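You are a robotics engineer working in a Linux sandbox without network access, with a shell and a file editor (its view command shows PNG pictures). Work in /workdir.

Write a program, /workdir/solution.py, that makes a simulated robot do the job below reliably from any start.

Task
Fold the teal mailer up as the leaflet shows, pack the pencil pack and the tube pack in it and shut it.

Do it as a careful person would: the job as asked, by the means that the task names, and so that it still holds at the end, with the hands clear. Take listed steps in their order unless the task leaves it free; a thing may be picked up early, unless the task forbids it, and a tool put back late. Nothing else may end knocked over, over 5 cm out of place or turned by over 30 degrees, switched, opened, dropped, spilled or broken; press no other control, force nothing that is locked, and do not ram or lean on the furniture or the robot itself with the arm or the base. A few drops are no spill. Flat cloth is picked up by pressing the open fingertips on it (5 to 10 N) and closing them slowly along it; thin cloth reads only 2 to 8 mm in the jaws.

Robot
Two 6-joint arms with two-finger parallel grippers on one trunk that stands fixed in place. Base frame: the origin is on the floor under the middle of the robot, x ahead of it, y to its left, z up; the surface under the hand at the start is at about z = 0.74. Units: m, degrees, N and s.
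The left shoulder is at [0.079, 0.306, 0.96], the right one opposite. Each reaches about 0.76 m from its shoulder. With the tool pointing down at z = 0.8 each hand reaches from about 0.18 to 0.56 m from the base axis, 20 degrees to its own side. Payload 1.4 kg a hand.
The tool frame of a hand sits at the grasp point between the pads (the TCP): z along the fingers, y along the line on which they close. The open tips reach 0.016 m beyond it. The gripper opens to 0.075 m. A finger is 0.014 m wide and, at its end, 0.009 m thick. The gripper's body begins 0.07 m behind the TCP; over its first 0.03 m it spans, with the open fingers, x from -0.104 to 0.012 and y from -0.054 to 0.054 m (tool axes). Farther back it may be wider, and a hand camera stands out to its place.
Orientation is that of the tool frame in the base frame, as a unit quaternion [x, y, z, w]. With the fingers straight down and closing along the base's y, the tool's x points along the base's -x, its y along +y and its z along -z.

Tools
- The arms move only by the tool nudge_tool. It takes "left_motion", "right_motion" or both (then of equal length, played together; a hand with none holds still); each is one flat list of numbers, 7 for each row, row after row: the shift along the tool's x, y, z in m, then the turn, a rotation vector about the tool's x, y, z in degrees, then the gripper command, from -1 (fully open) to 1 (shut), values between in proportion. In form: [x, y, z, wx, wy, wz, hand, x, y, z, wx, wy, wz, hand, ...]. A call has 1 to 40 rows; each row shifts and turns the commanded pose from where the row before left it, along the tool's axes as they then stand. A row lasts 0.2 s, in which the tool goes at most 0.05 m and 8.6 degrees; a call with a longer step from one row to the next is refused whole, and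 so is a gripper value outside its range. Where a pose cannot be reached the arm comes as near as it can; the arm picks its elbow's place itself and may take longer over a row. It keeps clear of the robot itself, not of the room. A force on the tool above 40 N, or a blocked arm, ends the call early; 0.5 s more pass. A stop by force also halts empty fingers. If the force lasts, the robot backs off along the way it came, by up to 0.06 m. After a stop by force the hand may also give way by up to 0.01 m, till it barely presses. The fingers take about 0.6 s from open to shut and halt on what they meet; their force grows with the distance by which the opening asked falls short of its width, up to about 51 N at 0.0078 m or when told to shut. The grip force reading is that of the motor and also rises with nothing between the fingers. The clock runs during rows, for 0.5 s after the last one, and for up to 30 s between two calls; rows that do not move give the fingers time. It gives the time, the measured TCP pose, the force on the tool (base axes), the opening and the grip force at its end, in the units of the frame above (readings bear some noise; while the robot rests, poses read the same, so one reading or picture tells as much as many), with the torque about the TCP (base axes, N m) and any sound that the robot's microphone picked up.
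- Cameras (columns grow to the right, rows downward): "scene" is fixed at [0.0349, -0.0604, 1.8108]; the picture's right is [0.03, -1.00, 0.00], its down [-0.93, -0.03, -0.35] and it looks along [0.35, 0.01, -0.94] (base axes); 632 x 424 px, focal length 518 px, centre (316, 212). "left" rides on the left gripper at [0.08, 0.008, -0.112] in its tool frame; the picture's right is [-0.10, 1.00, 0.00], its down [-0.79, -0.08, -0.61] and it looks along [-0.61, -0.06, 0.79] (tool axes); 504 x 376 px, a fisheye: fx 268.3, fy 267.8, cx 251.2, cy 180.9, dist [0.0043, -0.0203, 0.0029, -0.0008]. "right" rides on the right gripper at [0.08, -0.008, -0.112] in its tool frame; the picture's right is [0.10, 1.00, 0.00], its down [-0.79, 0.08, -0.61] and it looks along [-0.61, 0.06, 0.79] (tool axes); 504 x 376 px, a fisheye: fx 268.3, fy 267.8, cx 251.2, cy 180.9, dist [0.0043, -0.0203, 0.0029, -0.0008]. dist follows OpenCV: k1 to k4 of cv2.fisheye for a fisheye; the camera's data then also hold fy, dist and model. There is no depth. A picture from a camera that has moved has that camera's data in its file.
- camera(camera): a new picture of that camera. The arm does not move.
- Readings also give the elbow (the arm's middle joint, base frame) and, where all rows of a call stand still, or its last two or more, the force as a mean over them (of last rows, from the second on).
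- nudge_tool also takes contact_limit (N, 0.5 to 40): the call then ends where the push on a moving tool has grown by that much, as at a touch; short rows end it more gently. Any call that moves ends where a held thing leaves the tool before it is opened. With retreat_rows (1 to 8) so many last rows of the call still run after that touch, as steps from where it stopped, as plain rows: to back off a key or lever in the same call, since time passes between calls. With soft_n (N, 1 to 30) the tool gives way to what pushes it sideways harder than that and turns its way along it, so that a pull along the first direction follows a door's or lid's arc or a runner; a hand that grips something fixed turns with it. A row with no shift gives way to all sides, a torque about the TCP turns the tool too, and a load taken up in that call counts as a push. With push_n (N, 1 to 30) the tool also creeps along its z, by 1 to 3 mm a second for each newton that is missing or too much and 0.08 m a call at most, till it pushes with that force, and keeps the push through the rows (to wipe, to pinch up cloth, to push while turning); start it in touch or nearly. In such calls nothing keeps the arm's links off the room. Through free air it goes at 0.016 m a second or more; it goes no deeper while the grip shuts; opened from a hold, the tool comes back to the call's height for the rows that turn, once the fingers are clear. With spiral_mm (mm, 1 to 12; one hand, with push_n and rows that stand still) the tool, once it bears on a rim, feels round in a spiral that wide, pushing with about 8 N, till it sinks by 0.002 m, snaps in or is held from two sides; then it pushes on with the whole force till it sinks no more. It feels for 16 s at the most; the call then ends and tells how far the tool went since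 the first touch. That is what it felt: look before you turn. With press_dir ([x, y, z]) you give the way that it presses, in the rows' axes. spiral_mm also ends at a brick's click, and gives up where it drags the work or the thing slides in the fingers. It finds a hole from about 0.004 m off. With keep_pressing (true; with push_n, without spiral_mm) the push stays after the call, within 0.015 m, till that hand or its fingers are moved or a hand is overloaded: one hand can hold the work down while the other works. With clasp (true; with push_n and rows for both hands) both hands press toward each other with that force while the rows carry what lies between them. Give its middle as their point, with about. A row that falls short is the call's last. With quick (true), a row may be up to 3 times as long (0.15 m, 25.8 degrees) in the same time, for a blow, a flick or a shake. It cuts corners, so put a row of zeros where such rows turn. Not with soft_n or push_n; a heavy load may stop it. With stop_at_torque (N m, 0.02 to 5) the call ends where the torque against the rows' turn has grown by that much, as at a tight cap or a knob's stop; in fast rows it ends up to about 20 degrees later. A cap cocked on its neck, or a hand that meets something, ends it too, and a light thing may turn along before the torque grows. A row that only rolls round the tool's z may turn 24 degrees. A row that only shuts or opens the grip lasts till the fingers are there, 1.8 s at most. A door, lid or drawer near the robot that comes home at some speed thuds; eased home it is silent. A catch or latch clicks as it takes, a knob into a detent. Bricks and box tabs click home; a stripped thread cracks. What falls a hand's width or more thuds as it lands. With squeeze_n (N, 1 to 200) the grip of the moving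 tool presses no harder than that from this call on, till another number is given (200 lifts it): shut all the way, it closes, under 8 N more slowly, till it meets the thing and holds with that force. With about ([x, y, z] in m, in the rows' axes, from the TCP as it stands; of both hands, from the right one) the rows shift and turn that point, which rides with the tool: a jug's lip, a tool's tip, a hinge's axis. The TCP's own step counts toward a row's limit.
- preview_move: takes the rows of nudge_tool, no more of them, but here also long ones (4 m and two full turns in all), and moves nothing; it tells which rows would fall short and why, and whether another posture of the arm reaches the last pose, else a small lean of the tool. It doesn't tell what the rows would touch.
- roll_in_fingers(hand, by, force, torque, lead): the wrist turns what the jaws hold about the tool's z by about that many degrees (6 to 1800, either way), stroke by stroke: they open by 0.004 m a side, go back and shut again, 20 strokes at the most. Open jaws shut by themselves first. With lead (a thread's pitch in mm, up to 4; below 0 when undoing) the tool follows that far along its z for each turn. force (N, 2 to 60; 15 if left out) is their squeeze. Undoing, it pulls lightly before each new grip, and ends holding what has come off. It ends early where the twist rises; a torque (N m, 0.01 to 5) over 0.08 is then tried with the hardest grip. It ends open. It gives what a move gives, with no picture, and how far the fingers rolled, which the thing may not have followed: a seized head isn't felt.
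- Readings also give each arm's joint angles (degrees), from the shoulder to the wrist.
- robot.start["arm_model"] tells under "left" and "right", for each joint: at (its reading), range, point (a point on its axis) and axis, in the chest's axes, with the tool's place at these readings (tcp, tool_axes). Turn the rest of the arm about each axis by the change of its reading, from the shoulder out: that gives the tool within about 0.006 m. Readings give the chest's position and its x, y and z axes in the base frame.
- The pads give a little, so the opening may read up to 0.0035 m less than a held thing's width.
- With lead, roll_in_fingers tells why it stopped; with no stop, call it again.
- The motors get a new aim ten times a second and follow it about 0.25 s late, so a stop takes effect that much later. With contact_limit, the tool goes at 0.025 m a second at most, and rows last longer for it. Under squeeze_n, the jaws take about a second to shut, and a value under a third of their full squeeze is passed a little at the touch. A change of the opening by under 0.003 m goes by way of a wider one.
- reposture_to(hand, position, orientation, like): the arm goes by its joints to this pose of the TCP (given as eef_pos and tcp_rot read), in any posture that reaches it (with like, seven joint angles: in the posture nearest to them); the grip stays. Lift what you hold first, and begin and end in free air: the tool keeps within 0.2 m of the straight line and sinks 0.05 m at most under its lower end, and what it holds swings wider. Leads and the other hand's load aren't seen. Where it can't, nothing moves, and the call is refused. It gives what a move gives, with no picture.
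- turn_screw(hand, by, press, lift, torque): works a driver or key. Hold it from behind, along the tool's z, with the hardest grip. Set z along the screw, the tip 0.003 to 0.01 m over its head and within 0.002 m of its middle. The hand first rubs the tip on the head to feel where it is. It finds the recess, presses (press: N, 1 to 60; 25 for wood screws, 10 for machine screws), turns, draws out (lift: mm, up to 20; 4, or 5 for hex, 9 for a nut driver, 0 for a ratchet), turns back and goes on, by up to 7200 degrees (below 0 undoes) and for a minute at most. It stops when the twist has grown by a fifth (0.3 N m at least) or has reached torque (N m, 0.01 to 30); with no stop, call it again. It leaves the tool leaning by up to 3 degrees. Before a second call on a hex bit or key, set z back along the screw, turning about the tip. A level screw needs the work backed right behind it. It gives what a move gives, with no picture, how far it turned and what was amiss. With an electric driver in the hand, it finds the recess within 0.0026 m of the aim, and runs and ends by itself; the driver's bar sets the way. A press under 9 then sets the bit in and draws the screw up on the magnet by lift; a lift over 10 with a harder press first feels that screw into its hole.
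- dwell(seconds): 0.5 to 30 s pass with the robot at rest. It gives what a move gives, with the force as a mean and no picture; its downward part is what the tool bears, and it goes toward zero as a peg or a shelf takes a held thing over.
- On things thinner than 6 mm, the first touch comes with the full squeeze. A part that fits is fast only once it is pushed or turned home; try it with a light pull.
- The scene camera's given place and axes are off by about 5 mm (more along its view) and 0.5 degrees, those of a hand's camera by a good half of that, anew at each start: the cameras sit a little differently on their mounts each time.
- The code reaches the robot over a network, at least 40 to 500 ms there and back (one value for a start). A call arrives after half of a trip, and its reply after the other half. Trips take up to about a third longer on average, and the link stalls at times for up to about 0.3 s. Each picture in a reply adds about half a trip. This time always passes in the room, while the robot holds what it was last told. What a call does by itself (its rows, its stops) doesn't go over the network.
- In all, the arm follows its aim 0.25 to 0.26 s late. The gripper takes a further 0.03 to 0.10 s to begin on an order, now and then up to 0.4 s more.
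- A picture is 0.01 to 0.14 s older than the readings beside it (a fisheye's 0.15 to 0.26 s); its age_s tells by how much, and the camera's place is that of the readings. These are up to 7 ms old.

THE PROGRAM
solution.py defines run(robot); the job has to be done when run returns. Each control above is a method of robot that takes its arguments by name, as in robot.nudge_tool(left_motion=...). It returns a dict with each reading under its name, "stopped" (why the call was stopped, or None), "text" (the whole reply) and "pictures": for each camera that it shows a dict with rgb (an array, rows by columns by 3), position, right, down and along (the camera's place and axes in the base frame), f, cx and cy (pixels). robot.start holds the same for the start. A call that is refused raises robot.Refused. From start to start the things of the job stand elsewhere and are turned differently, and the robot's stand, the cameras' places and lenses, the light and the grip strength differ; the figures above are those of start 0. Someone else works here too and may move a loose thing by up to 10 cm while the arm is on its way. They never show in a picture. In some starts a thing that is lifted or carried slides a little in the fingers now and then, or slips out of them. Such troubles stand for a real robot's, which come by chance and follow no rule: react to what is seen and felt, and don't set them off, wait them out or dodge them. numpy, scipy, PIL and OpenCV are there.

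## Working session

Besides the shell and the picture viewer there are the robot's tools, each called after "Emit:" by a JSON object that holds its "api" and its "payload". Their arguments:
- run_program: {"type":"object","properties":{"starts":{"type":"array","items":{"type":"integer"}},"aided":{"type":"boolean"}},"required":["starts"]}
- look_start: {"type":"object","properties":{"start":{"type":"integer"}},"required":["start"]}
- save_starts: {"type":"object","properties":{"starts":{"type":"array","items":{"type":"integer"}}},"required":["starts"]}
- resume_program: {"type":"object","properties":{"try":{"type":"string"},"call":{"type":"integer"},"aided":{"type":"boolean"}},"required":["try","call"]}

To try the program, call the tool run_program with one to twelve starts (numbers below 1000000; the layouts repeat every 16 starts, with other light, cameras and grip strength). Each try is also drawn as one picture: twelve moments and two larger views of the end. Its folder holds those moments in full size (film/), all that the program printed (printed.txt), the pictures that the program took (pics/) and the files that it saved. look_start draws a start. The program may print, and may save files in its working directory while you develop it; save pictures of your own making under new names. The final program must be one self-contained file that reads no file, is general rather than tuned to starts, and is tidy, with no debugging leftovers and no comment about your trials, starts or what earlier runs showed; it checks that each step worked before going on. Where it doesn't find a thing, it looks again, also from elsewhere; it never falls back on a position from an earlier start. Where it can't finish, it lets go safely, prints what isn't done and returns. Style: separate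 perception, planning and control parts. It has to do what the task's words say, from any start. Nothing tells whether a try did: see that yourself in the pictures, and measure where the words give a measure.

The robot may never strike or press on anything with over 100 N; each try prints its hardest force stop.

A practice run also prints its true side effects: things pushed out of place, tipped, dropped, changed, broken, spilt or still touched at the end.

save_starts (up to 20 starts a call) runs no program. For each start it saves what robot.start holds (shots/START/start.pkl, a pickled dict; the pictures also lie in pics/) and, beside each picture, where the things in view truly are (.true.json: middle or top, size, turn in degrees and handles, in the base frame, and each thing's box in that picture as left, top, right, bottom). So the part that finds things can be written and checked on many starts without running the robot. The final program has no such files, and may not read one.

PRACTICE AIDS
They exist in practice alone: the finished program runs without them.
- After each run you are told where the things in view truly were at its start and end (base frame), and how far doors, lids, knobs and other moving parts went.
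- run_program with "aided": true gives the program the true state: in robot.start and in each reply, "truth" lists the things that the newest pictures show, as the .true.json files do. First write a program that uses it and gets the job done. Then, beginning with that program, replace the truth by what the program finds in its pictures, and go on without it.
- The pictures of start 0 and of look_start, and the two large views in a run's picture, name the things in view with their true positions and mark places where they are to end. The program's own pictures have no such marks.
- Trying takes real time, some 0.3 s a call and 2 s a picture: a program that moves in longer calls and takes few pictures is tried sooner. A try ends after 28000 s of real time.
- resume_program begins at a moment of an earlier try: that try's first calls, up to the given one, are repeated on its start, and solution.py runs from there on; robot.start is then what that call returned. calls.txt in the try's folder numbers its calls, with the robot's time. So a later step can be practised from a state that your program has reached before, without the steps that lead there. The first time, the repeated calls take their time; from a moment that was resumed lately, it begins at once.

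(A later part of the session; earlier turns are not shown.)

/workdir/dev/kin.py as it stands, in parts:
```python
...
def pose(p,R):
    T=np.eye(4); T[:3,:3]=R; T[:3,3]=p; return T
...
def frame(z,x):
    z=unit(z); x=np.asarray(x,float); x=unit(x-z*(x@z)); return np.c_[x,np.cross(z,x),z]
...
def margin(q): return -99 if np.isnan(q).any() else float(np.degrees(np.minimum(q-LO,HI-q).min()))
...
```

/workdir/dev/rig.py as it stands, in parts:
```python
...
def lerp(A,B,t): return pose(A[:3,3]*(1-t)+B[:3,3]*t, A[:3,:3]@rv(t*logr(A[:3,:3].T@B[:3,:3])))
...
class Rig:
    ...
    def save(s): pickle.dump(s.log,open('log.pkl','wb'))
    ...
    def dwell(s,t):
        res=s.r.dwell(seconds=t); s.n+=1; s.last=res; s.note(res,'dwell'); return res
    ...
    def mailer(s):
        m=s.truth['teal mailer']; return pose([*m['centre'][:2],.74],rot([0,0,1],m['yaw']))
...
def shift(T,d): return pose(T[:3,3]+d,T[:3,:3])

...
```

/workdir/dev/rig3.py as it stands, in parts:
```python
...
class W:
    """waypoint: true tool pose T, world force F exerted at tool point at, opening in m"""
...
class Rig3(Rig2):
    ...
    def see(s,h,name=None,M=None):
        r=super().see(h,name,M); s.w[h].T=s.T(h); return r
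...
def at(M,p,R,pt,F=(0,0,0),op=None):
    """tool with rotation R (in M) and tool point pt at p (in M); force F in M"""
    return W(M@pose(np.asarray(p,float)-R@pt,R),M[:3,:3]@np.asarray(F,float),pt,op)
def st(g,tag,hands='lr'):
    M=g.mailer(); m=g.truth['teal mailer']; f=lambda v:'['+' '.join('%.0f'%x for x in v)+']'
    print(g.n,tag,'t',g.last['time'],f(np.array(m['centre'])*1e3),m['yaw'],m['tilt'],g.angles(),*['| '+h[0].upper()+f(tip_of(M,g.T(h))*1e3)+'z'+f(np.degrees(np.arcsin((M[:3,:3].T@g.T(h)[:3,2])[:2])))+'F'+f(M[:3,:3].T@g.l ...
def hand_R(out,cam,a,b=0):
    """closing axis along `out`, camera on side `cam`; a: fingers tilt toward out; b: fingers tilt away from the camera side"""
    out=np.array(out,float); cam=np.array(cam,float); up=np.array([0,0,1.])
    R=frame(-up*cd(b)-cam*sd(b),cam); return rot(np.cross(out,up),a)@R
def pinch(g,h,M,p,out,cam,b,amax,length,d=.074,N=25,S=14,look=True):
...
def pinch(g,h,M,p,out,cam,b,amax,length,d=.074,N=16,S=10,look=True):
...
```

```bash
cd /workdir
cat >> dev/rig3.py <<'EOF'
def drag(g,h,p,xdir,M1,N=9,n=6,op=.075):
    """press open fingers at p (mailer frame) and carry the mailer to M1"""
    M=g.mailer(); R=frame([0,0,-1],xdir); pt=np.array([0,0,TIP]); p=np.array(p,float)
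    g.run({h:[at(M,p+[0,0,.08],R,pt,op=op),at(M,p+[0,0,.016],R,pt)]}); g.see(h)
    g.run({h:[at(M,p+[0,0,.003],R,pt),at(M,p+[0,0,.003],R,pt,[0,0,-N])]},ds=.004); st(g,'press',h[0])
    for k in range(1,n+1):
        w=(g.T(h)@[*pt,1])[2]-.74; Mk=lerp(M,M1,k/n); d=(Mk-lerp(M,M1,(k-1)/n))@[*p,1]; f=Mk[:3,:3].T@d[:3]/(np.linalg.norm(d)+.005)*.3*N
        g.run({h:at(Mk,p+[0,0,w],R,pt,f+[0,0,-N])},ds=.012,da=5); st(g,'drag',h[0])
    T=g.T(h); g.run({h:[W(T),W(shift(T,[0,0,.06]))]},ds=.015); st(g,'up',h[0])
def clampfold(g,h,M,p,out,cam,a0,a1,length,rest,b=0,depth=.022):
    out=np.array(out,float); p=np.array(p,float)+[0,0,.0015]; up=np.array([0,0,1.]); pt=np.array([0,0,TIP])
    ray=lambda f: out*cd(f)+up*sd(f)
    sg=np.sign(hand_R(out,cam,0,b)[:,1]@out); d=.04; R=hand_R(out,cam,a0,b); E=p+ray(rest)*length; face=np.array([0,sg*d/2,TIP])
    e=(E[2]-.004-.008*sd(-a0))/cd(a0); z=R[:,2]; tip0=E+z*e
    g.run({h:[at(M,tip0+out*.012+up*.06,R,face,op=d),at(M,tip0+out*.012,R,face)]},ds=.015); st(g,'beside',h[0])
    g.run({h:at(M,tip0,R,face)},ds=.004); st(g,'under',h[0]); g.cam(h,'under')
    def A(a,N=0,r=length-e): return at(M,p+ray(90+a)*r,hand_R(out,cam,a,b),pt,[0,0,-N],0)
    g.run({h:A(a0)},ds=.004,hold=3,squeeze_n=200); st(g,'clamp',h[0]); g.cam(h,'clamp')
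    for a in np.linspace(a0,a1,5)[1:]:
        g.run({h:[A(x,3) for x in np.linspace(a-(a1-a0)/4,a,5)[1:]]},da=6); st(g,'turn',h[0])
    return A
EOF
cat > solution.py <<'EOF'
import sys; sys.path.insert(0,'/workdir/dev')
from rig3 import *
def run(robot):
    g=Rig3(robot); h='right'
    try:
        drag(g,h,[0,0,0],[1,-.0,0],pose([.37,0,.74],rot([0,0,1],-70)),n=2)
        drag(g,h,[.117,0,0],[1,0,0],pose([.37,-.1,.74],rot([0,0,1],0)),n=6)
        M=g.mailer()
        pinch(g,h,M,[.0-.03,-.0515,0],[0,-1,0],[-1,0,0],0,33,.058)
        r=g.truth["front wall"]["now"]
        if r<5: return
        M=g.mailer()
        A=clampfold(g,h,M,[-.04,-.0515,0],[0,-1,0],[-1,0,0],-40,40,.058,r)
    finally: g.save()
EOF
python3 - <<'EOF'
import sys; sys.path.insert(0,'/workdir/dev')
from rig3 import *
for y in (0,-.1,-.15,-.2):
  M=pose([.37,y,.74],np.eye(3))
  print(y,[round(margin(ik('right',at(M,[-.04,-.0515-.036*cd(90+a),.036*sd(90+a)],hand_R([0,-1,0],[-1,0,0],a),np.array([0,0,TIP])).T))) for a in range(-60,76,15)])
M=pose([.352,0,.74],rot([0,0,1],-92))
for M1 in (M,pose([.37,-.1,.74],np.eye(3))): print(np.degrees(ik('right',at(M1,[.117,0,0],frame([0,0,-1],[1,0,0]),np.array([0,0,TIP])).T)),np.degrees(ik('right',at(M1,[.117,0,0],frame([0,0,-1],[-1,0,0]),np.array([0,0,TIP])).T)))
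EOF
```

```text
0 [30, 45, 55, 59, 44, 26, 4, -99, -99, -99]
-0.1 [29, 43, 51, 55, 50, 39, 24, 6, -19, -99]
-0.15 [32, 44, 52, 53, 52, 44, 32, 16, -4, -32]
-0.2 [30, 44, 52, 53, 53, 48, 39, 26, 8, -15]
[ 38.1104  38.0944 108.4926  33.413   90.     -49.8896] [ 25.9063  30.4742 122.5861  26.9397  90.     117.9063]
[  27.5733   49.1853   87.2712   43.5435   90.     -152.4267] [23.0075 68.9368 48.2531 62.8101 90.     23.0075]
```

```bash
cd /workdir; cat > solution.py <<'EOF'
import sys; sys.path.insert(0,'/workdir/dev')
from rig3 import *
def run(robot):
    g=Rig3(robot); h='left'
    try:
        drag(g,h,[0,0,0],[-1,0,0],pose([.37,0,.74],rot([0,0,1],-70)),n=2)
        drag(g,h,[-.117,0,0],[-1,0,0],pose([.39,.03,.74],rot([0,0,1],-35)),n=4)
        M=g.mailer()
        pinch(g,h,M,[-.04,-.0515,0],[0,-1,0],[-1,0,0],0,33,.058)
        r=g.truth["front wall"]["now"]
        if r<5: return
        M=g.mailer()
        A=clampfold(g,h,M,[-.04,-.0515,0],[0,-1,0],[-1,0,0],-38,58,.058,r)
        g.cam(h,'end'); g.cam('scene','s')
        w=A(58); w.op=.03; g.run({h:w},hold=3); st(g,'open','l')
        w=A(58,0,.08); w.op=.04; g.run({h:w},ds=.01); st(g,'off','l')
        g.dwell(10); st(g,'later','l')
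    finally: g.save()
EOF
python3 - <<'EOF'
import sys; sys.path.insert(0,'/workdir/dev')
from rig3 import *
M=pose([.39,.03,.74],rot([0,0,1],-35))
print([round(margin(ik('left',at(M,[-.04,-.0515-.036*cd(90+a),.036*sd(90+a)],hand_R([0,-1,0],[-1,0,0],a),np.array([0,0,TIP])).T))) for a in range(-60,76,15)])
EOF
```

```text
[-99, -1, 19, 30, 38, 41, 41, 37, 24, -5]
```

Emit:
{"api": "run_program", "payload": {"starts": [3], "aided": true}}

```text
start 3: the program ran to its end; ended at 52 s after 32 calls; force stops 0; side effects: none; picture: runs/026_start3/film.png
truly, at the start (base frame, m): teal mailer middle [0.352, -0.003, 0.741], turned -92.0 degrees; pencil pack middle [0.392, 0.351, 0.748], turned 69.0 degrees; teal mailer inside top [0.356, -0.003, 0.743], turned -92.0 degrees; tube pack middle [0.495, -0.21, 0.748], turned 126.0 degrees; teal mailer left inner wall middle [0.357, 0.178, 0.741], turned to -0.0 degrees (shut 90.0, open 0.0); teal mailer left wall top middle [0.357, 0.147, 0.741], turned to -0.0 degrees (shut 90.0, open 0.0); teal mailer left outer wall middle [0.356, 0.114, 0.741], turned to -0.0 degrees (shut 90.0, open 0.0); teal mailer left back ear middle [0.434, 0.102, 0.741], turned to 0.0 degrees (shut 90.0, open 0.0); teal mailer left front ear middle [0.276, 0.106, 0.741], turned to -0.0 degrees (shut 90.0, open 0.0); teal mailer left lid wing middle [0.515, 0.09, 0.741], turned to 0.0 degrees (shut 90.0, open 0.0); teal mailer back wall middle [0.433, -0.006, 0.741], turned to -0.0 degrees (shut 90.0, open 0.0); teal mailer front wall middle [0.272, -0.001, 0.741], turned to 0.0 degrees (shut 90.0, open 0.0); teal mailer lid middle [0.511, -0.008, 0.741], turned to -0.0 degrees (shut 90.0, open 0.0); teal mailer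 right inner wall middle [0.347, -0.184, 0.741], turned to -0.0 degrees (shut 90.0, open 0.0); teal mailer tuck flap middle [0.587, -0.01, 0.741], turned to -0.0 degrees (shut 90.0, open 0.0); teal mailer right back ear middle [0.428, -0.113, 0.741], turned to 0.0 degrees (shut 90.0, open 0.0)
truly, at the end (base frame, m): teal mailer middle [0.373, 0.011, 0.742], turned -59.0 degrees; pencil pack middle [0.392, 0.351, 0.748], turned 69.0 degrees; teal mailer inside top [0.377, 0.013, 0.743], turned -59.0 degrees; tube pack middle [0.495, -0.21, 0.748], turned 126.0 degrees; teal mailer front wall middle [0.306, -0.031, 0.75], turned to 17.8 degrees (shut 90.0, open 0.0); teal mailer left outer wall middle [0.312, 0.111, 0.742], turned to 0.6 degrees (shut 90.0, open 0.0); teal mailer left front ear middle [0.251, 0.062, 0.75], turned to 0.9 degrees (shut 90.0, open 0.0); teal mailer back wall middle [0.442, 0.053, 0.742], turned to -0.0 degrees (shut 90.0, open 0.0); teal mailer left wall top middle [0.295, 0.138, 0.742], turned to 0.3 degrees (shut 90.0, open 0.0); teal mailer left back ear middle [0.385, 0.143, 0.742], turned to 0.5 degrees (shut 90.0, open 0.0); teal mailer left inner wall middle [0.279, 0.165, 0.743], turned to -0.1 degrees (shut 90.0, open 0.0); teal mailer right front ear middle [0.363, -0.122, 0.75], turned to 0.0 degrees (shut 90.0, open 0.0); teal mailer right outer wall middle [0.435, -0.09, 0.742], turned to 0.2 degrees (shut 90.0, open 0.0); teal mailer right back ear middle [0.497, -0.04, 0.742], turned to 0.0 degrees (shut 90.0, open 0.0); teal mailer lid middle [0.509, 0.094, 0.742], turned to 0.0 degrees (shut 90.0, open 0.0); teal mailer left lid wing middle [0.458, 0.178, 0.742], turned to 0.0 degrees (shut 90.0, open 0.0)
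truly, parts that move: teal mailer left inner wall turns from 90 (shut) to 0 (open) degrees: -0 at the start, -0.1 to -0 on the way, -0.1 at the end; teal mailer left wall top turns from 90 (shut) to 0 (open) degrees: -0 at the start, -0 to 0.4 on the way, 0.3 at the end; teal mailer left outer wall turns from 90 (shut) to 0 (open) degrees: -0 at the start, -0 to 0.6 on the way, 0.6 at the end; teal mailer left back ear turns from 90 (shut) to 0 (open) degrees: 0 at the start, 0 to 0.5 on the way, 0.5 at the end; teal mailer left front ear turns from 90 (shut) to 0 (open) degrees: -0 at the start, -0 to 0.9 on the way, 0.9 at the end; teal mailer left lid wing turns from 90 (shut) to 0 (open) degrees: 0 at the start, 0 to 0 on the way, 0 at the end; teal mailer back wall turns from 90 (shut) to 0 (open) degrees: -0 at the start, -0 to -0 on the way, -0 at the end; teal mailer front wall turns from 90 (shut) to 0 (open) degrees: 0 at the start, 0 to 44.7 on the way, 17.8 at the end
42] -85.0 0  | L[-118 -11 4]z[-1 1]F[-1 2 8] 74.6mm 0N
11 drag t 19.1 [363 8 742] -76.0 0  | L[-123 -11 4]z[-1 1]F[1 4 6] 74.6mm 0N
12 drag t 20.4 [364 8 741] -67.0 0  | L[-126 -12 4]z[-2 1]F[-2 3 7] 74.6mm 0N
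13 drag t 21.7 [370 7 742] -58.0 0  | L[-130 -14 3]z[-3 0]F[-2 2 8] 74.6mm 0N
14 up t 23.6 [370 7 742] -58.0 0 left front ear=0.6 | L[-131 -12 64]z[-3 0]F[1 1 -1] 75.0mm 0N
18 touch [-39. -31.   5.] [-0.0383 -0.0309  0.    ] t 28.8 [370 7 742] -58.0 0 left front ear=0.6 | L[-40 -77 3]z[-0 3]F[-2 1 5] 74.9mm 0N
19 press [-43. -37.  -1.] t 30.9 [370 7 741] -58.0 0 left front ear=0.6 | L[-43 -82 -2]z[-1 1]F[2 3 21] 74.4mm 0N
20 squeeze [-44. -41.  -2.] t 32.6 [367 6 741] -58.0 0 left front ear=0.9 | L[-43 -80 -3]z[-0 1]F[3 3 28] 68.3mm 7N
21 lift [-45. -37.  -3.] t 34.9 [367 6 741] -58.0 0 left front ear=0.9 front wall=9.6 | L[-44 -76 2]z[-1 -7]F[1 -1 25] 67.4mm 10N
22 lift [-46. -35.  -5.] t 37.1 [367 6 741] -58.0 0 left front ear=0.9 front wall=26.8 | L[-45 -71 9]z[-1 -20]F[3 0 25] 66.0mm 8N
23 lift [-46. -35.  -7.] t 39.0 [367 6 741] -58.0 0 left front ear=0.9 front wall=44.7 | L[-46 -65 15]z[-1 -33]F[4 2 24] 63.1mm 5N
24 open t 41.8 [373 11 742] -59.0 0 left outer wall=0.6 left front ear=0.9 front wall=17.8 | L[-47 -86 73]z[-1 -0]F[2 -0 -1] 75.0mm 0N
   STOP None [('left ', "row 9 (row 9: the arm would meet the robot's body; short by 0.015 m and 0.0 degrees)")]
25 beside t 44.3 [373 11 742] -59.0 0 left outer wall=0.6 left front ear=0.9 front wall=17.8 | L[-43 -95 50]z[-0 38]F[-0 -1 1] 39.7mm 0N
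   STOP None [('left ', "row 1 (row 1: the arm would meet the robot's body; short by 0.013 m and 1.0 degrees)")]
26 under t 45.2 [373 11 742] -59.0 0 left outer wall=0.6 left front ear=0.9 front wall=17.8 | L[-43 -95 50]z[-0 38]F[-0 -0 1] 39.7mm 0N
   STOP None [('left ', "row 1 (row 1: the arm would meet the robot's body; short by 0.012 m and 1.0 degrees)")]
28 clamp t 47.3 [373 11 742] -59.0 0 left outer wall=0.6 left front ear=0.9 front wall=17.8 | L[-43 -95 50]z[-0 38]F[0 -0 0] 33.5mm 0N
30 turn t 49.2 [373 11 742] -59.0 0 left outer wall=0.6 left front ear=0.9 front wall=17.8 | L[-48 -62 32]z[-1 14]F[1 1 -0] 0.0mm 39N
31 turn t 50.7 [373 11 742] -59.0 0 left outer wall=0.6 left front ear=0.9 front wall=17.8 | L[-46 -42 33]z[-1 -9]F[-2 -0 0] 0.0mm 39N
32 turn t 52.2 [373 11 742] -59.0 0 left outer wall=0.6 left front ear=0.9 front wall=17.8 | L[-44 -22 25]z[-1 -33]F[-4 -2 0] 0.0mm 39N
   LIMIT left [ 30.1632  77.8982  41.0765  92.8965  46.1368 -46.1832]
```

```bash
cd /workdir; ls dev runs | head -80; cat solution.py
```

```text
dev:
__pycache__
armfit.py
cam.py
flatfit.py
kin.py
kin0.py
mont.py
mountfit.py
ortho.py
rig.py
rig2.py
rig3.py

runs:
002_start4
003_start3
004_start3
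005_start3
006_start3
007_start6
008_start1
008_start6
009_start6
010_start1
010_start6
011_start6
012_start6
013_start6
014_start6
015_start6
016_start6
017_start6
018_start6
019_start6
020_start6
021_start6
022_start6
023_start3
024_start3
025_start3
026_start3
import sys; sys.path.insert(0,'/workdir/dev')
from rig3 import *
def run(robot):
    g=Rig3(robot); h='left'
    try:
        drag(g,h,[0,0,0],[-1,0,0],pose([.37,0,.74],rot([0,0,1],-70)),n=2)
        drag(g,h,[-.117,0,0],[-1,0,0],pose([.39,.03,.74],rot([0,0,1],-35)),n=4)
        M=g.mailer()
        pinch(g,h,M,[-.04,-.0515,0],[0,-1,0],[-1,0,0],0,33,.058)
        r=g.truth["front wall"]["now"]
        if r<5: return
        M=g.mailer()
        A=clampfold(g,h,M,[-.04,-.0515,0],[0,-1,0],[-1,0,0],-38,58,.058,r)
        g.cam(h,'end'); g.cam('scene','s')
        w=A(58); w.op=.03; g.run({h:w},hold=3); st(g,'open','l')
        w=A(58,0,.08); w.op=.04; g.run({h:w},ds=.01); st(g,'off','l')
        g.dwell(10); st(g,'later','l')
    finally: g.save()
```

```bash
cd /workdir; cat dev/kin.py; cat dev/rig3.py
```

```text
import numpy as np
from scipy.spatial.transform import Rotation as Ro
np.set_printoptions(precision=4,suppress=True,linewidth=200)
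SIGN={'left':1.0,'right':-1.0}
LO=np.radians([-148,-88,2,-88,2,-118.]); HI=np.radians([173,118,175,88,178,118.])
def rot(axis,deg):
    a=np.asarray(axis,float); return Ro.from_rotvec(np.radians(deg)*a/np.linalg.norm(a)).as_matrix()
def rv(v): return Ro.from_rotvec(v).as_matrix()
def logr(R): return Ro.from_matrix(R).as_rotvec()
def pose(p,R):
    T=np.eye(4); T[:3,:3]=R; T[:3,3]=p; return T
def inv(T): return pose(-T[:3,:3].T@T[:3,3],T[:3,:3].T)
def unit(v): v=np.asarray(v,float); return v/np.linalg.norm(v)
def frame(z,x):
    z=unit(z); x=np.asarray(x,float); x=unit(x-z*(x@z)); return np.c_[x,np.cross(z,x),z]
def chain(side):
    s=SIGN[side]; y=0.3*s
    P=np.array([[.06,y,.92],[.08,y,.96],[.08,y,1.224],[.02,y,1.469],[.02,y,1.543],[.02,y,1.543]])
    A=np.array([[0,0,-s],[0,1,0],[0,1,0],[0,1,0],[-s,0,0],[0,1,0]],float)
    T0=pose([.064,y-s*.1663,1.543],np.array([[1,0,0],[0,0,-s],[0,s,0]],float))
    return P,A,T0
CH={s:chain(s) for s in SIGN}
def fk_all(side,q):
    P,A,T0=CH[side]; T=np.eye(4); pts=[];ax=[];Ts=[]
    for p,a,t in zip(P,A,q):
        pts.append(T[:3,:3]@p+T[:3,3]); ax.append(T[:3,:3]@a)
        r=rv(a*t); T=T@pose(p-r@p,r); Ts.append(T)
    return T@T0,np.array(pts),np.array(ax),Ts
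def fk(side,q): return fk_all(side,q)[0]
def jac(side,q):
    T,p,a,_=fk_all(side,q); return np.r_[np.cross(a,T[:3,3]-p).T,a.T]
def ik(side,T):
    s=SIGN[side]; R=T[:3,:3]; W=T[:3,3]-.1663*R[:,2]-.044*R[:,0]-[.06,.3*s,.96]
    az=np.arctan2(W[1],W[0]); B=rv([0,0,az]); z=B.T@R[:,2]
    q5=np.arccos(np.clip(-s*z[1],-1,1)); phi=np.arctan2(z[0],z[2])%(2*np.pi)
    r=np.hypot(W[0],W[1])-.02-.074*np.sin(phi); h=W[2]-.074*np.cos(phi)
    l1,l2,off=.264,np.hypot(.06,.245),np.arctan2(.06,.245)
    c=(r*r+h*h-l1*l1-l2*l2)/(2*l1*l2)
    if abs(c)>1: return np.full(6,np.nan)
    e=np.arccos(c); q2=np.arctan2(r,h)-np.arctan2(l2*np.sin(e),l1+l2*np.cos(e)); q3=e+off
    q=np.array([-s*az,q2,q3,phi-q2-q3,q5,0.])
    T0,_,a,_=fk_all(side,q); x0=T0[:3,0]
    q[5]=np.arctan2(np.cross(x0,R[:,0])@a[5],x0@R[:,0]); return q
def margin(q): return -99 if np.isnan(q).any() else float(np.degrees(np.minimum(q-LO,HI-q).min()))
def read_q(r,side): return np.radians(np.array(r[side+'_joint angles'])[[0,1,3,4,5,6]])
def read_T(r,side): return pose(r[side+'_eef_pos'],Ro.from_quat(r[side+'_tcp_rot']).as_matrix())
def diff(A,B): return np.r_[(B[:3,3]-A[:3,3])*1e3,np.degrees(logr(B[:3,:3]@A[:3,:3].T))]
if __name__=='__main__':
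    import pickle
    for i in range(0,16,3):
        d=pickle.load(open(f'/workdir/shots/{i}/start.pkl','rb'))
        for s in SIGN:
            q=read_q(d,s); print(diff(fk(s,q),read_T(d,s)),np.degrees(ik(s,read_T(d,s))-q))
from rig2 import *
class W:
    """waypoint: true tool pose T, world force F exerted at tool point at, opening in m"""
    def __init__(s,T,F=(0,0,0),at=(0,0,TIP),op=None): s.T=T; s.F=np.array(F,float); s.at=np.array(at,float); s.op=op
    def mix(s,o,t): return W(lerp(s.T,o.T,t),s.F*(1-t)+o.F*t,s.at*(1-t)+o.at*t,o.op if s.op is None or o.op is None else s.op*(1-t)+o.op*t)
class Rig3(Rig2):
    def __init__(s,robot):
        super().__init__(robot); s.w={h:W(s.cmd[h].copy(),op=.075) for h in SIGN}
    def see(s,h,name=None,M=None):
        r=super().see(h,name,M); s.w[h].T=s.T(h); return r
    def run(s,ways,ds=.03,da=7,dF=8,hold=0,**kw):
        rows={}
        for h,way in ways.items():
            way=way if isinstance(way,list) else [way]; P=[]; a=s.w[h]
            for b in way:
                b=b if isinstance(b,W) else W(b)
                if b.op is None: b.op=a.op
                n=max(nsteps(a.T,b.T,ds,da),int(np.ceil(np.linalg.norm(a.F-b.F)/dF))); P+=[a.mix(b,(i+1)/n) for i in range(n)]; a=b
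            P+=[P[-1]]*hold; q0=ik(h,s.toread(h,s.w[h].T)); out=[]; prev=s.cmd[h]
            for w in P:
                Tr=s.toread(h,w.T); q=ik(h,Tr)
                if margin(q)<0: print('   LIMIT',h,np.degrees(q)); raise SystemExit
                s.b[h]=np.clip(s.b[h]+(q-q0)/np.radians(.1),-1,1); q0=q
                C=fk(h,q+DB*s.b[h]+jac(h,q).T@np.r_[w.F,np.cross(Tr[:3,:3]@w.at,w.F)]/KJ)
                out+=[(T,float(np.clip(1-w.op/.0375,-1,1))) for T in dense(prev,[C],.049,8.5)]; prev=C
            rows[h]=out; s.w[h]=P[-1]
        n=max(len(p) for p in rows.values())
        for a in range(0,n,40):
            args={}
            for h,p in rows.items():
                out=[]
                for B,gr in (p+[p[-1]]*(n-len(p)))[a:a+40]:
                    D=inv(s.cmd[h])@B; out+=[*D[:3,3],*np.degrees(logr(D[:3,:3])),gr]; s.cmd[h]=B
                args[h+'_motion']=[round(float(v),6) for v in out]
            res=s.r.nudge_tool(**args,**kw); s.n+=1; s.last=res; s.note(res,'nudge',kw=kw)
            short=[(k[:5],res[k]) for k in res if 'out of reach' in k]
            if res['stopped'] or short:
                print('   STOP',res['stopped'],short)
                for h in SIGN:
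                    if res['stopped'] or any(k.strip()==h[:5] for k,_ in short): s.cmd[h]=read_T(res,h); s.w[h]=W(s.T(h),op=s.w[h].op)
                break
        return res
def at(M,p,R,pt,F=(0,0,0),op=None):
    """tool with rotation R (in M) and tool point pt at p (in M); force F in M"""
    return W(M@pose(np.asarray(p,float)-R@pt,R),M[:3,:3]@np.asarray(F,float),pt,op)
def st(g,tag,hands='lr'):
    M=g.mailer(); m=g.truth['teal mailer']; f=lambda v:'['+' '.join('%.0f'%x for x in v)+']'
    print(g.n,tag,'t',g.last['time'],f(np.array(m['centre'])*1e3),m['yaw'],m['tilt'],g.angles(),*['| '+h[0].upper()+f(tip_of(M,g.T(h))*1e3)+'z'+f(np.degrees(np.arcsin((M[:3,:3].T@g.T(h)[:3,2])[:2])))+'F'+f(M[:3,:3].T@g.last[h+'_force'])+' %.1fmm %.0fN'%(g.last[h+'_gripper_width']*1e3,g.last[h+'_gripper_force']) for h in SIGN if h[0] in hands])
def hand_R(out,cam,a,b=0):
    """closing axis along `out`, camera on side `cam`; a: fingers tilt toward out; b: fingers tilt away from the camera side"""
    out=np.array(out,float); cam=np.array(cam,float); up=np.array([0,0,1.])
    R=frame(-up*cd(b)-cam*sd(b),cam); return rot(np.cross(out,up),a)@R
def pinch(g,h,M,p,out,cam,b,amax,length,d=.074,N=25,S=14,look=True):
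    out=np.array(out,float); p=np.array(p,float)
    def P(a,w,N=0,dd=d,op=None):
        R=hand_R(out,cam,a,b); sg=np.sign(hand_R(out,cam,0,b)[:,1]@out)
        return at(M,p-out*.008+[0,0,w],R,np.array([.007*np.sign(b),-sg*(dd/2+.008),TIP]),[0,0,-N],dd if op is None else op)
    g.run({h:[P(-3,.08),P(-3,.012)]})
    if look: g.see(h); 
    g.run({h:[P(-3,.003,3),P(-3,.003,N)]},ds=.003); st(g,'press',h[0])
    g.run({h:P(-3,.003,N,length,0)},squeeze_n=S,hold=3); st(g,'squeeze',h[0])
    g.run({h:P(amax,.003,N,length,0)},da=3); st(g,'lift',h[0])
    g.run({h:[P(amax,.003,N,length,.075)]*3+[P(amax,.003,N*.5,.075),P(amax,.003,0,.075),P(amax-5,.025,0,.075),P(0,.08,0,.075)]},squeeze_n=200); st(g,'open',h[0])
def pinch(g,h,M,p,out,cam,b,amax,length,d=.074,N=16,S=10,look=True):
    out=np.array(out,float); p=np.array(p,float)-out*.008; sg=np.sign(hand_R(out,cam,0,b)[:,1]@out)
    pt=lambda dd: np.array([.007*np.sign(b),-sg*(dd/2+.008),TIP])
    def P(a,w,N=0,dd=d,op=None,q=None): return at(M,(p if q is None else q)+[0,0,w],hand_R(out,cam,a,b),pt(dd),[0,0,-N],dd if op is None else op)
    width=lambda: g.last[h+'_gripper_width']
    now=lambda: (inv(M)@g.T(h)@[*pt(width()),1])[:3]
    g.run({h:[P(-3,.08),P(-3,.012)]})
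    if look: g.see(h); 
    g.run({h:[P(-3,.003,2)]},ds=.003); st(g,'touch %s'%(now()*1e3).round(),h[0])
    g.run({h:[P(-3,0,N/2,q=now())]}); st(g,'press %s'%(now()*1e3).round(),h[0])
    g.run({h:[P(-3,0,N,q=now())]}); st(g,'press %s'%(now()*1e3).round(),h[0])
    g.run({h:P(-3,0,N,length,0,now())},squeeze_n=S,hold=4); st(g,'squeeze %s'%(now()*1e3).round(),h[0])
    for a in np.linspace(-3,amax,4)[1:]:
        g.run({h:P(a,0,N,width(),0,now())},da=3); st(g,'lift %s'%(now()*1e3).round(),h[0])
    q=now()
    g.run({h:[P(amax,0,0,width(),0,q),P(amax,0.002,0,.075,q=q),P(amax-5,.025,0,.075,q=q),P(0,.08,0,.075,q=q)]},squeeze_n=200); st(g,'open',h[0])
def settle(g,h,n=3,tol=.0012,verbose=True):
    w=g.w[h]; Tr=g.toread(h,w.T); qw=ik(h,Tr)
    for i in range(n+1):
        Tm=read_T(g.last,h); qm=ik(h,Tm); qc=ik(h,g.cmd[h]); e=qw-qm; d=(Tr-Tm)@[*w.at,1]
        if verbose: print('      settle',h[0],(d[:3]*1e3).round(1),np.degrees(e).round(2),np.degrees(qc-qm).round(2))
        if np.linalg.norm(d)<tol or i==n: return
        lag=qc-qm; new=np.where(np.sign(e)==np.sign(lag),np.sign(e)*np.maximum(abs(lag),.7*DB),np.sign(e)*.8*DB)
        q=np.where(abs(e)<np.radians(.1),qm+.5*lag,qw+new); g.b[h]=np.clip((q-qw)/DB,-1,1)
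        C=fk(h,q); D=inv(g.cmd[h])@C; g.cmd[h]=C
        res=g.r.nudge_tool(**{h+'_motion':[float(v) for v in (*D[:3,3],*np.degrees(logr(D[:3,:3])),1-w.op/.0375)]}); g.n+=1; g.last=res; g.note(res,'nudge',kw={})
def pinch(g,h,M,p,out,cam,b,amax,length,d=.074,N=18,S=10,look=True,a0=-4):
    out=np.array(out,float); p=np.array(p,float)-out*.008; sg=np.sign(hand_R(out,cam,0,b)[:,1]@out)
    pt=lambda dd: np.array([.007*np.sign(b),-sg*(dd/2+.008),TIP])
    def P(a,w,N=0,dd=d,op=None,q=None): return at(M,(p if q is None else q)+[0,0,w],hand_R(out,cam,a,b),pt(dd),[0,0,-N],dd if op is None else op)
    width=lambda: g.last[h+'_gripper_width']
    now=lambda: (inv(M)@g.T(h)@[*pt(width()),1])[:3]
    g.run({h:[P(a0,.08),P(a0,.02)]})
    if look: g.see(h); 
    g.run({h:[P(a0,.011)]}); settle(g,h)
    g.run({h:[P(a0,.003,1)]},ds=.002); st(g,'touch %s'%(now()*1e3).round(),h[0])
    g.run({h:[P(a0,0,N,q=now())]},dF=4); st(g,'press %s'%(now()*1e3).round(),h[0]); g.cam(h,'pressed')
    g.run({h:P(a0,0,N,length,0,now())},squeeze_n=S,hold=4); st(g,'squeeze %s'%(now()*1e3).round(),h[0])
    for a in np.linspace(a0,amax,4)[1:]:
        g.run({h:P(a,0,N,width(),0,now())},da=3); st(g,'lift %s'%(now()*1e3).round(),h[0])
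    q=now()
    g.run({h:[P(amax,0,0,width(),0,q),P(amax,0.002,0,.075,q=q),P(amax-5,.025,0,.075,q=q),P(0,.08,0,.075,q=q)]},squeeze_n=200); st(g,'open',h[0])
def pinch(g,h,M,p,out,cam,b,amax,length,d=.075,N=27,S=9,look=True,a0=-3.5):
    """p: hinge point; length: panel length"""
    out=np.array(out,float); p=np.array(p,float)+out*(length+.005-d-.008); sg=np.sign(hand_R(out,cam,0,b)[:,1]@out)
    pt=lambda dd: np.array([.007*np.sign(b),-sg*(dd/2+.008),TIP])
    def P(a,w,N=0,dd=d,op=None,q=None): return at(M,(p if q is None else q)+[0,0,w],hand_R(out,cam,a,b),pt(dd),[0,0,-N],dd if op is None else op)
    width=lambda: g.last[h+'_gripper_width']
    now=lambda: (inv(M)@g.T(h)@[*pt(width()),1])[:3]
    g.run({h:[P(a0,.08),P(a0,.016)]})
    if look: g.see(h); 
    g.run({h:[P(a0,.009)]},ds=.004); p-=(now()-p)*[1,1,0]*.7
    g.run({h:[P(a0,.003,1)]},ds=.002); st(g,'touch %s %s'%((now()*1e3).round(),p),h[0])
    g.run({h:[P(a0,0,N,q=now())]},dF=4); st(g,'press %s'%(now()*1e3).round(),h[0])
    g.run({h:P(a0,0,N,d-.005,length-.002,now())},squeeze_n=S,hold=4); st(g,'squeeze %s'%(now()*1e3).round(),h[0])
    for a in np.linspace(a0,amax,4)[1:]:
        g.run({h:P(a,0,N,width(),length-.002,now())},da=3); st(g,'lift %s'%(now()*1e3).round(),h[0])
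    q=now()
    g.run({h:[P(amax,0,0,width(),length-.002,q),P(amax,0.002,0,.075,q=q),P(amax-5,.025,0,.075,q=q),P(0,.08,0,.075,q=q)]},squeeze_n=200); st(g,'open',h[0])
def drag(g,h,p,xdir,M1,N=9,n=6,op=.075):
    """press open fingers at p (mailer frame) and carry the mailer to M1"""
    M=g.mailer(); R=frame([0,0,-1],xdir); pt=np.array([0,0,TIP]); p=np.array(p,float)
    g.run({h:[at(M,p+[0,0,.08],R,pt,op=op),at(M,p+[0,0,.016],R,pt)]}); g.see(h)
    g.run({h:[at(M,p+[0,0,.003],R,pt),at(M,p+[0,0,.003],R,pt,[0,0,-N])]},ds=.004); st(g,'press',h[0])
    for k in range(1,n+1):
        w=(g.T(h)@[*pt,1])[2]-.74; Mk=lerp(M,M1,k/n); d=(Mk-lerp(M,M1,(k-1)/n))@[*p,1]; f=Mk[:3,:3].T@d[:3]/(np.linalg.norm(d)+.005)*.3*N
        g.run({h:at(Mk,p+[0,0,w],R,pt,f+[0,0,-N])},ds=.012,da=5); st(g,'drag',h[0])
    T=g.T(h); g.run({h:[W(T),W(shift(T,[0,0,.06]))]},ds=.015); st(g,'up',h[0])
def clampfold(g,h,M,p,out,cam,a0,a1,length,rest,b=0,depth=.022):
    out=np.array(out,float); p=np.array(p,float)+[0,0,.0015]; up=np.array([0,0,1.]); pt=np.array([0,0,TIP])
    ray=lambda f: out*cd(f)+up*sd(f)
    sg=np.sign(hand_R(out,cam,0,b)[:,1]@out); d=.04; R=hand_R(out,cam,a0,b); E=p+ray(rest)*length; face=np.array([0,sg*d/2,TIP])
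    e=(E[2]-.004-.008*sd(-a0))/cd(a0); z=R[:,2]; tip0=E+z*e
    g.run({h:[at(M,tip0+out*.012+up*.06,R,face,op=d),at(M,tip0+out*.012,R,face)]},ds=.015); st(g,'beside',h[0])
    g.run({h:at(M,tip0,R,face)},ds=.004); st(g,'under',h[0]); g.cam(h,'under')
    def A(a,N=0,r=length-e): return at(M,p+ray(90+a)*r,hand_R(out,cam,a,b),pt,[0,0,-N],0)
    g.run({h:A(a0)},ds=.004,hold=3,squeeze_n=200); st(g,'clamp',h[0]); g.cam(h,'clamp')
    for a in np.linspace(a0,a1,5)[1:]:
        g.run({h:[A(x,3) for x in np.linspace(a-(a1-a0)/4,a,5)[1:]]},da=6); st(g,'turn',h[0])
    return A
```

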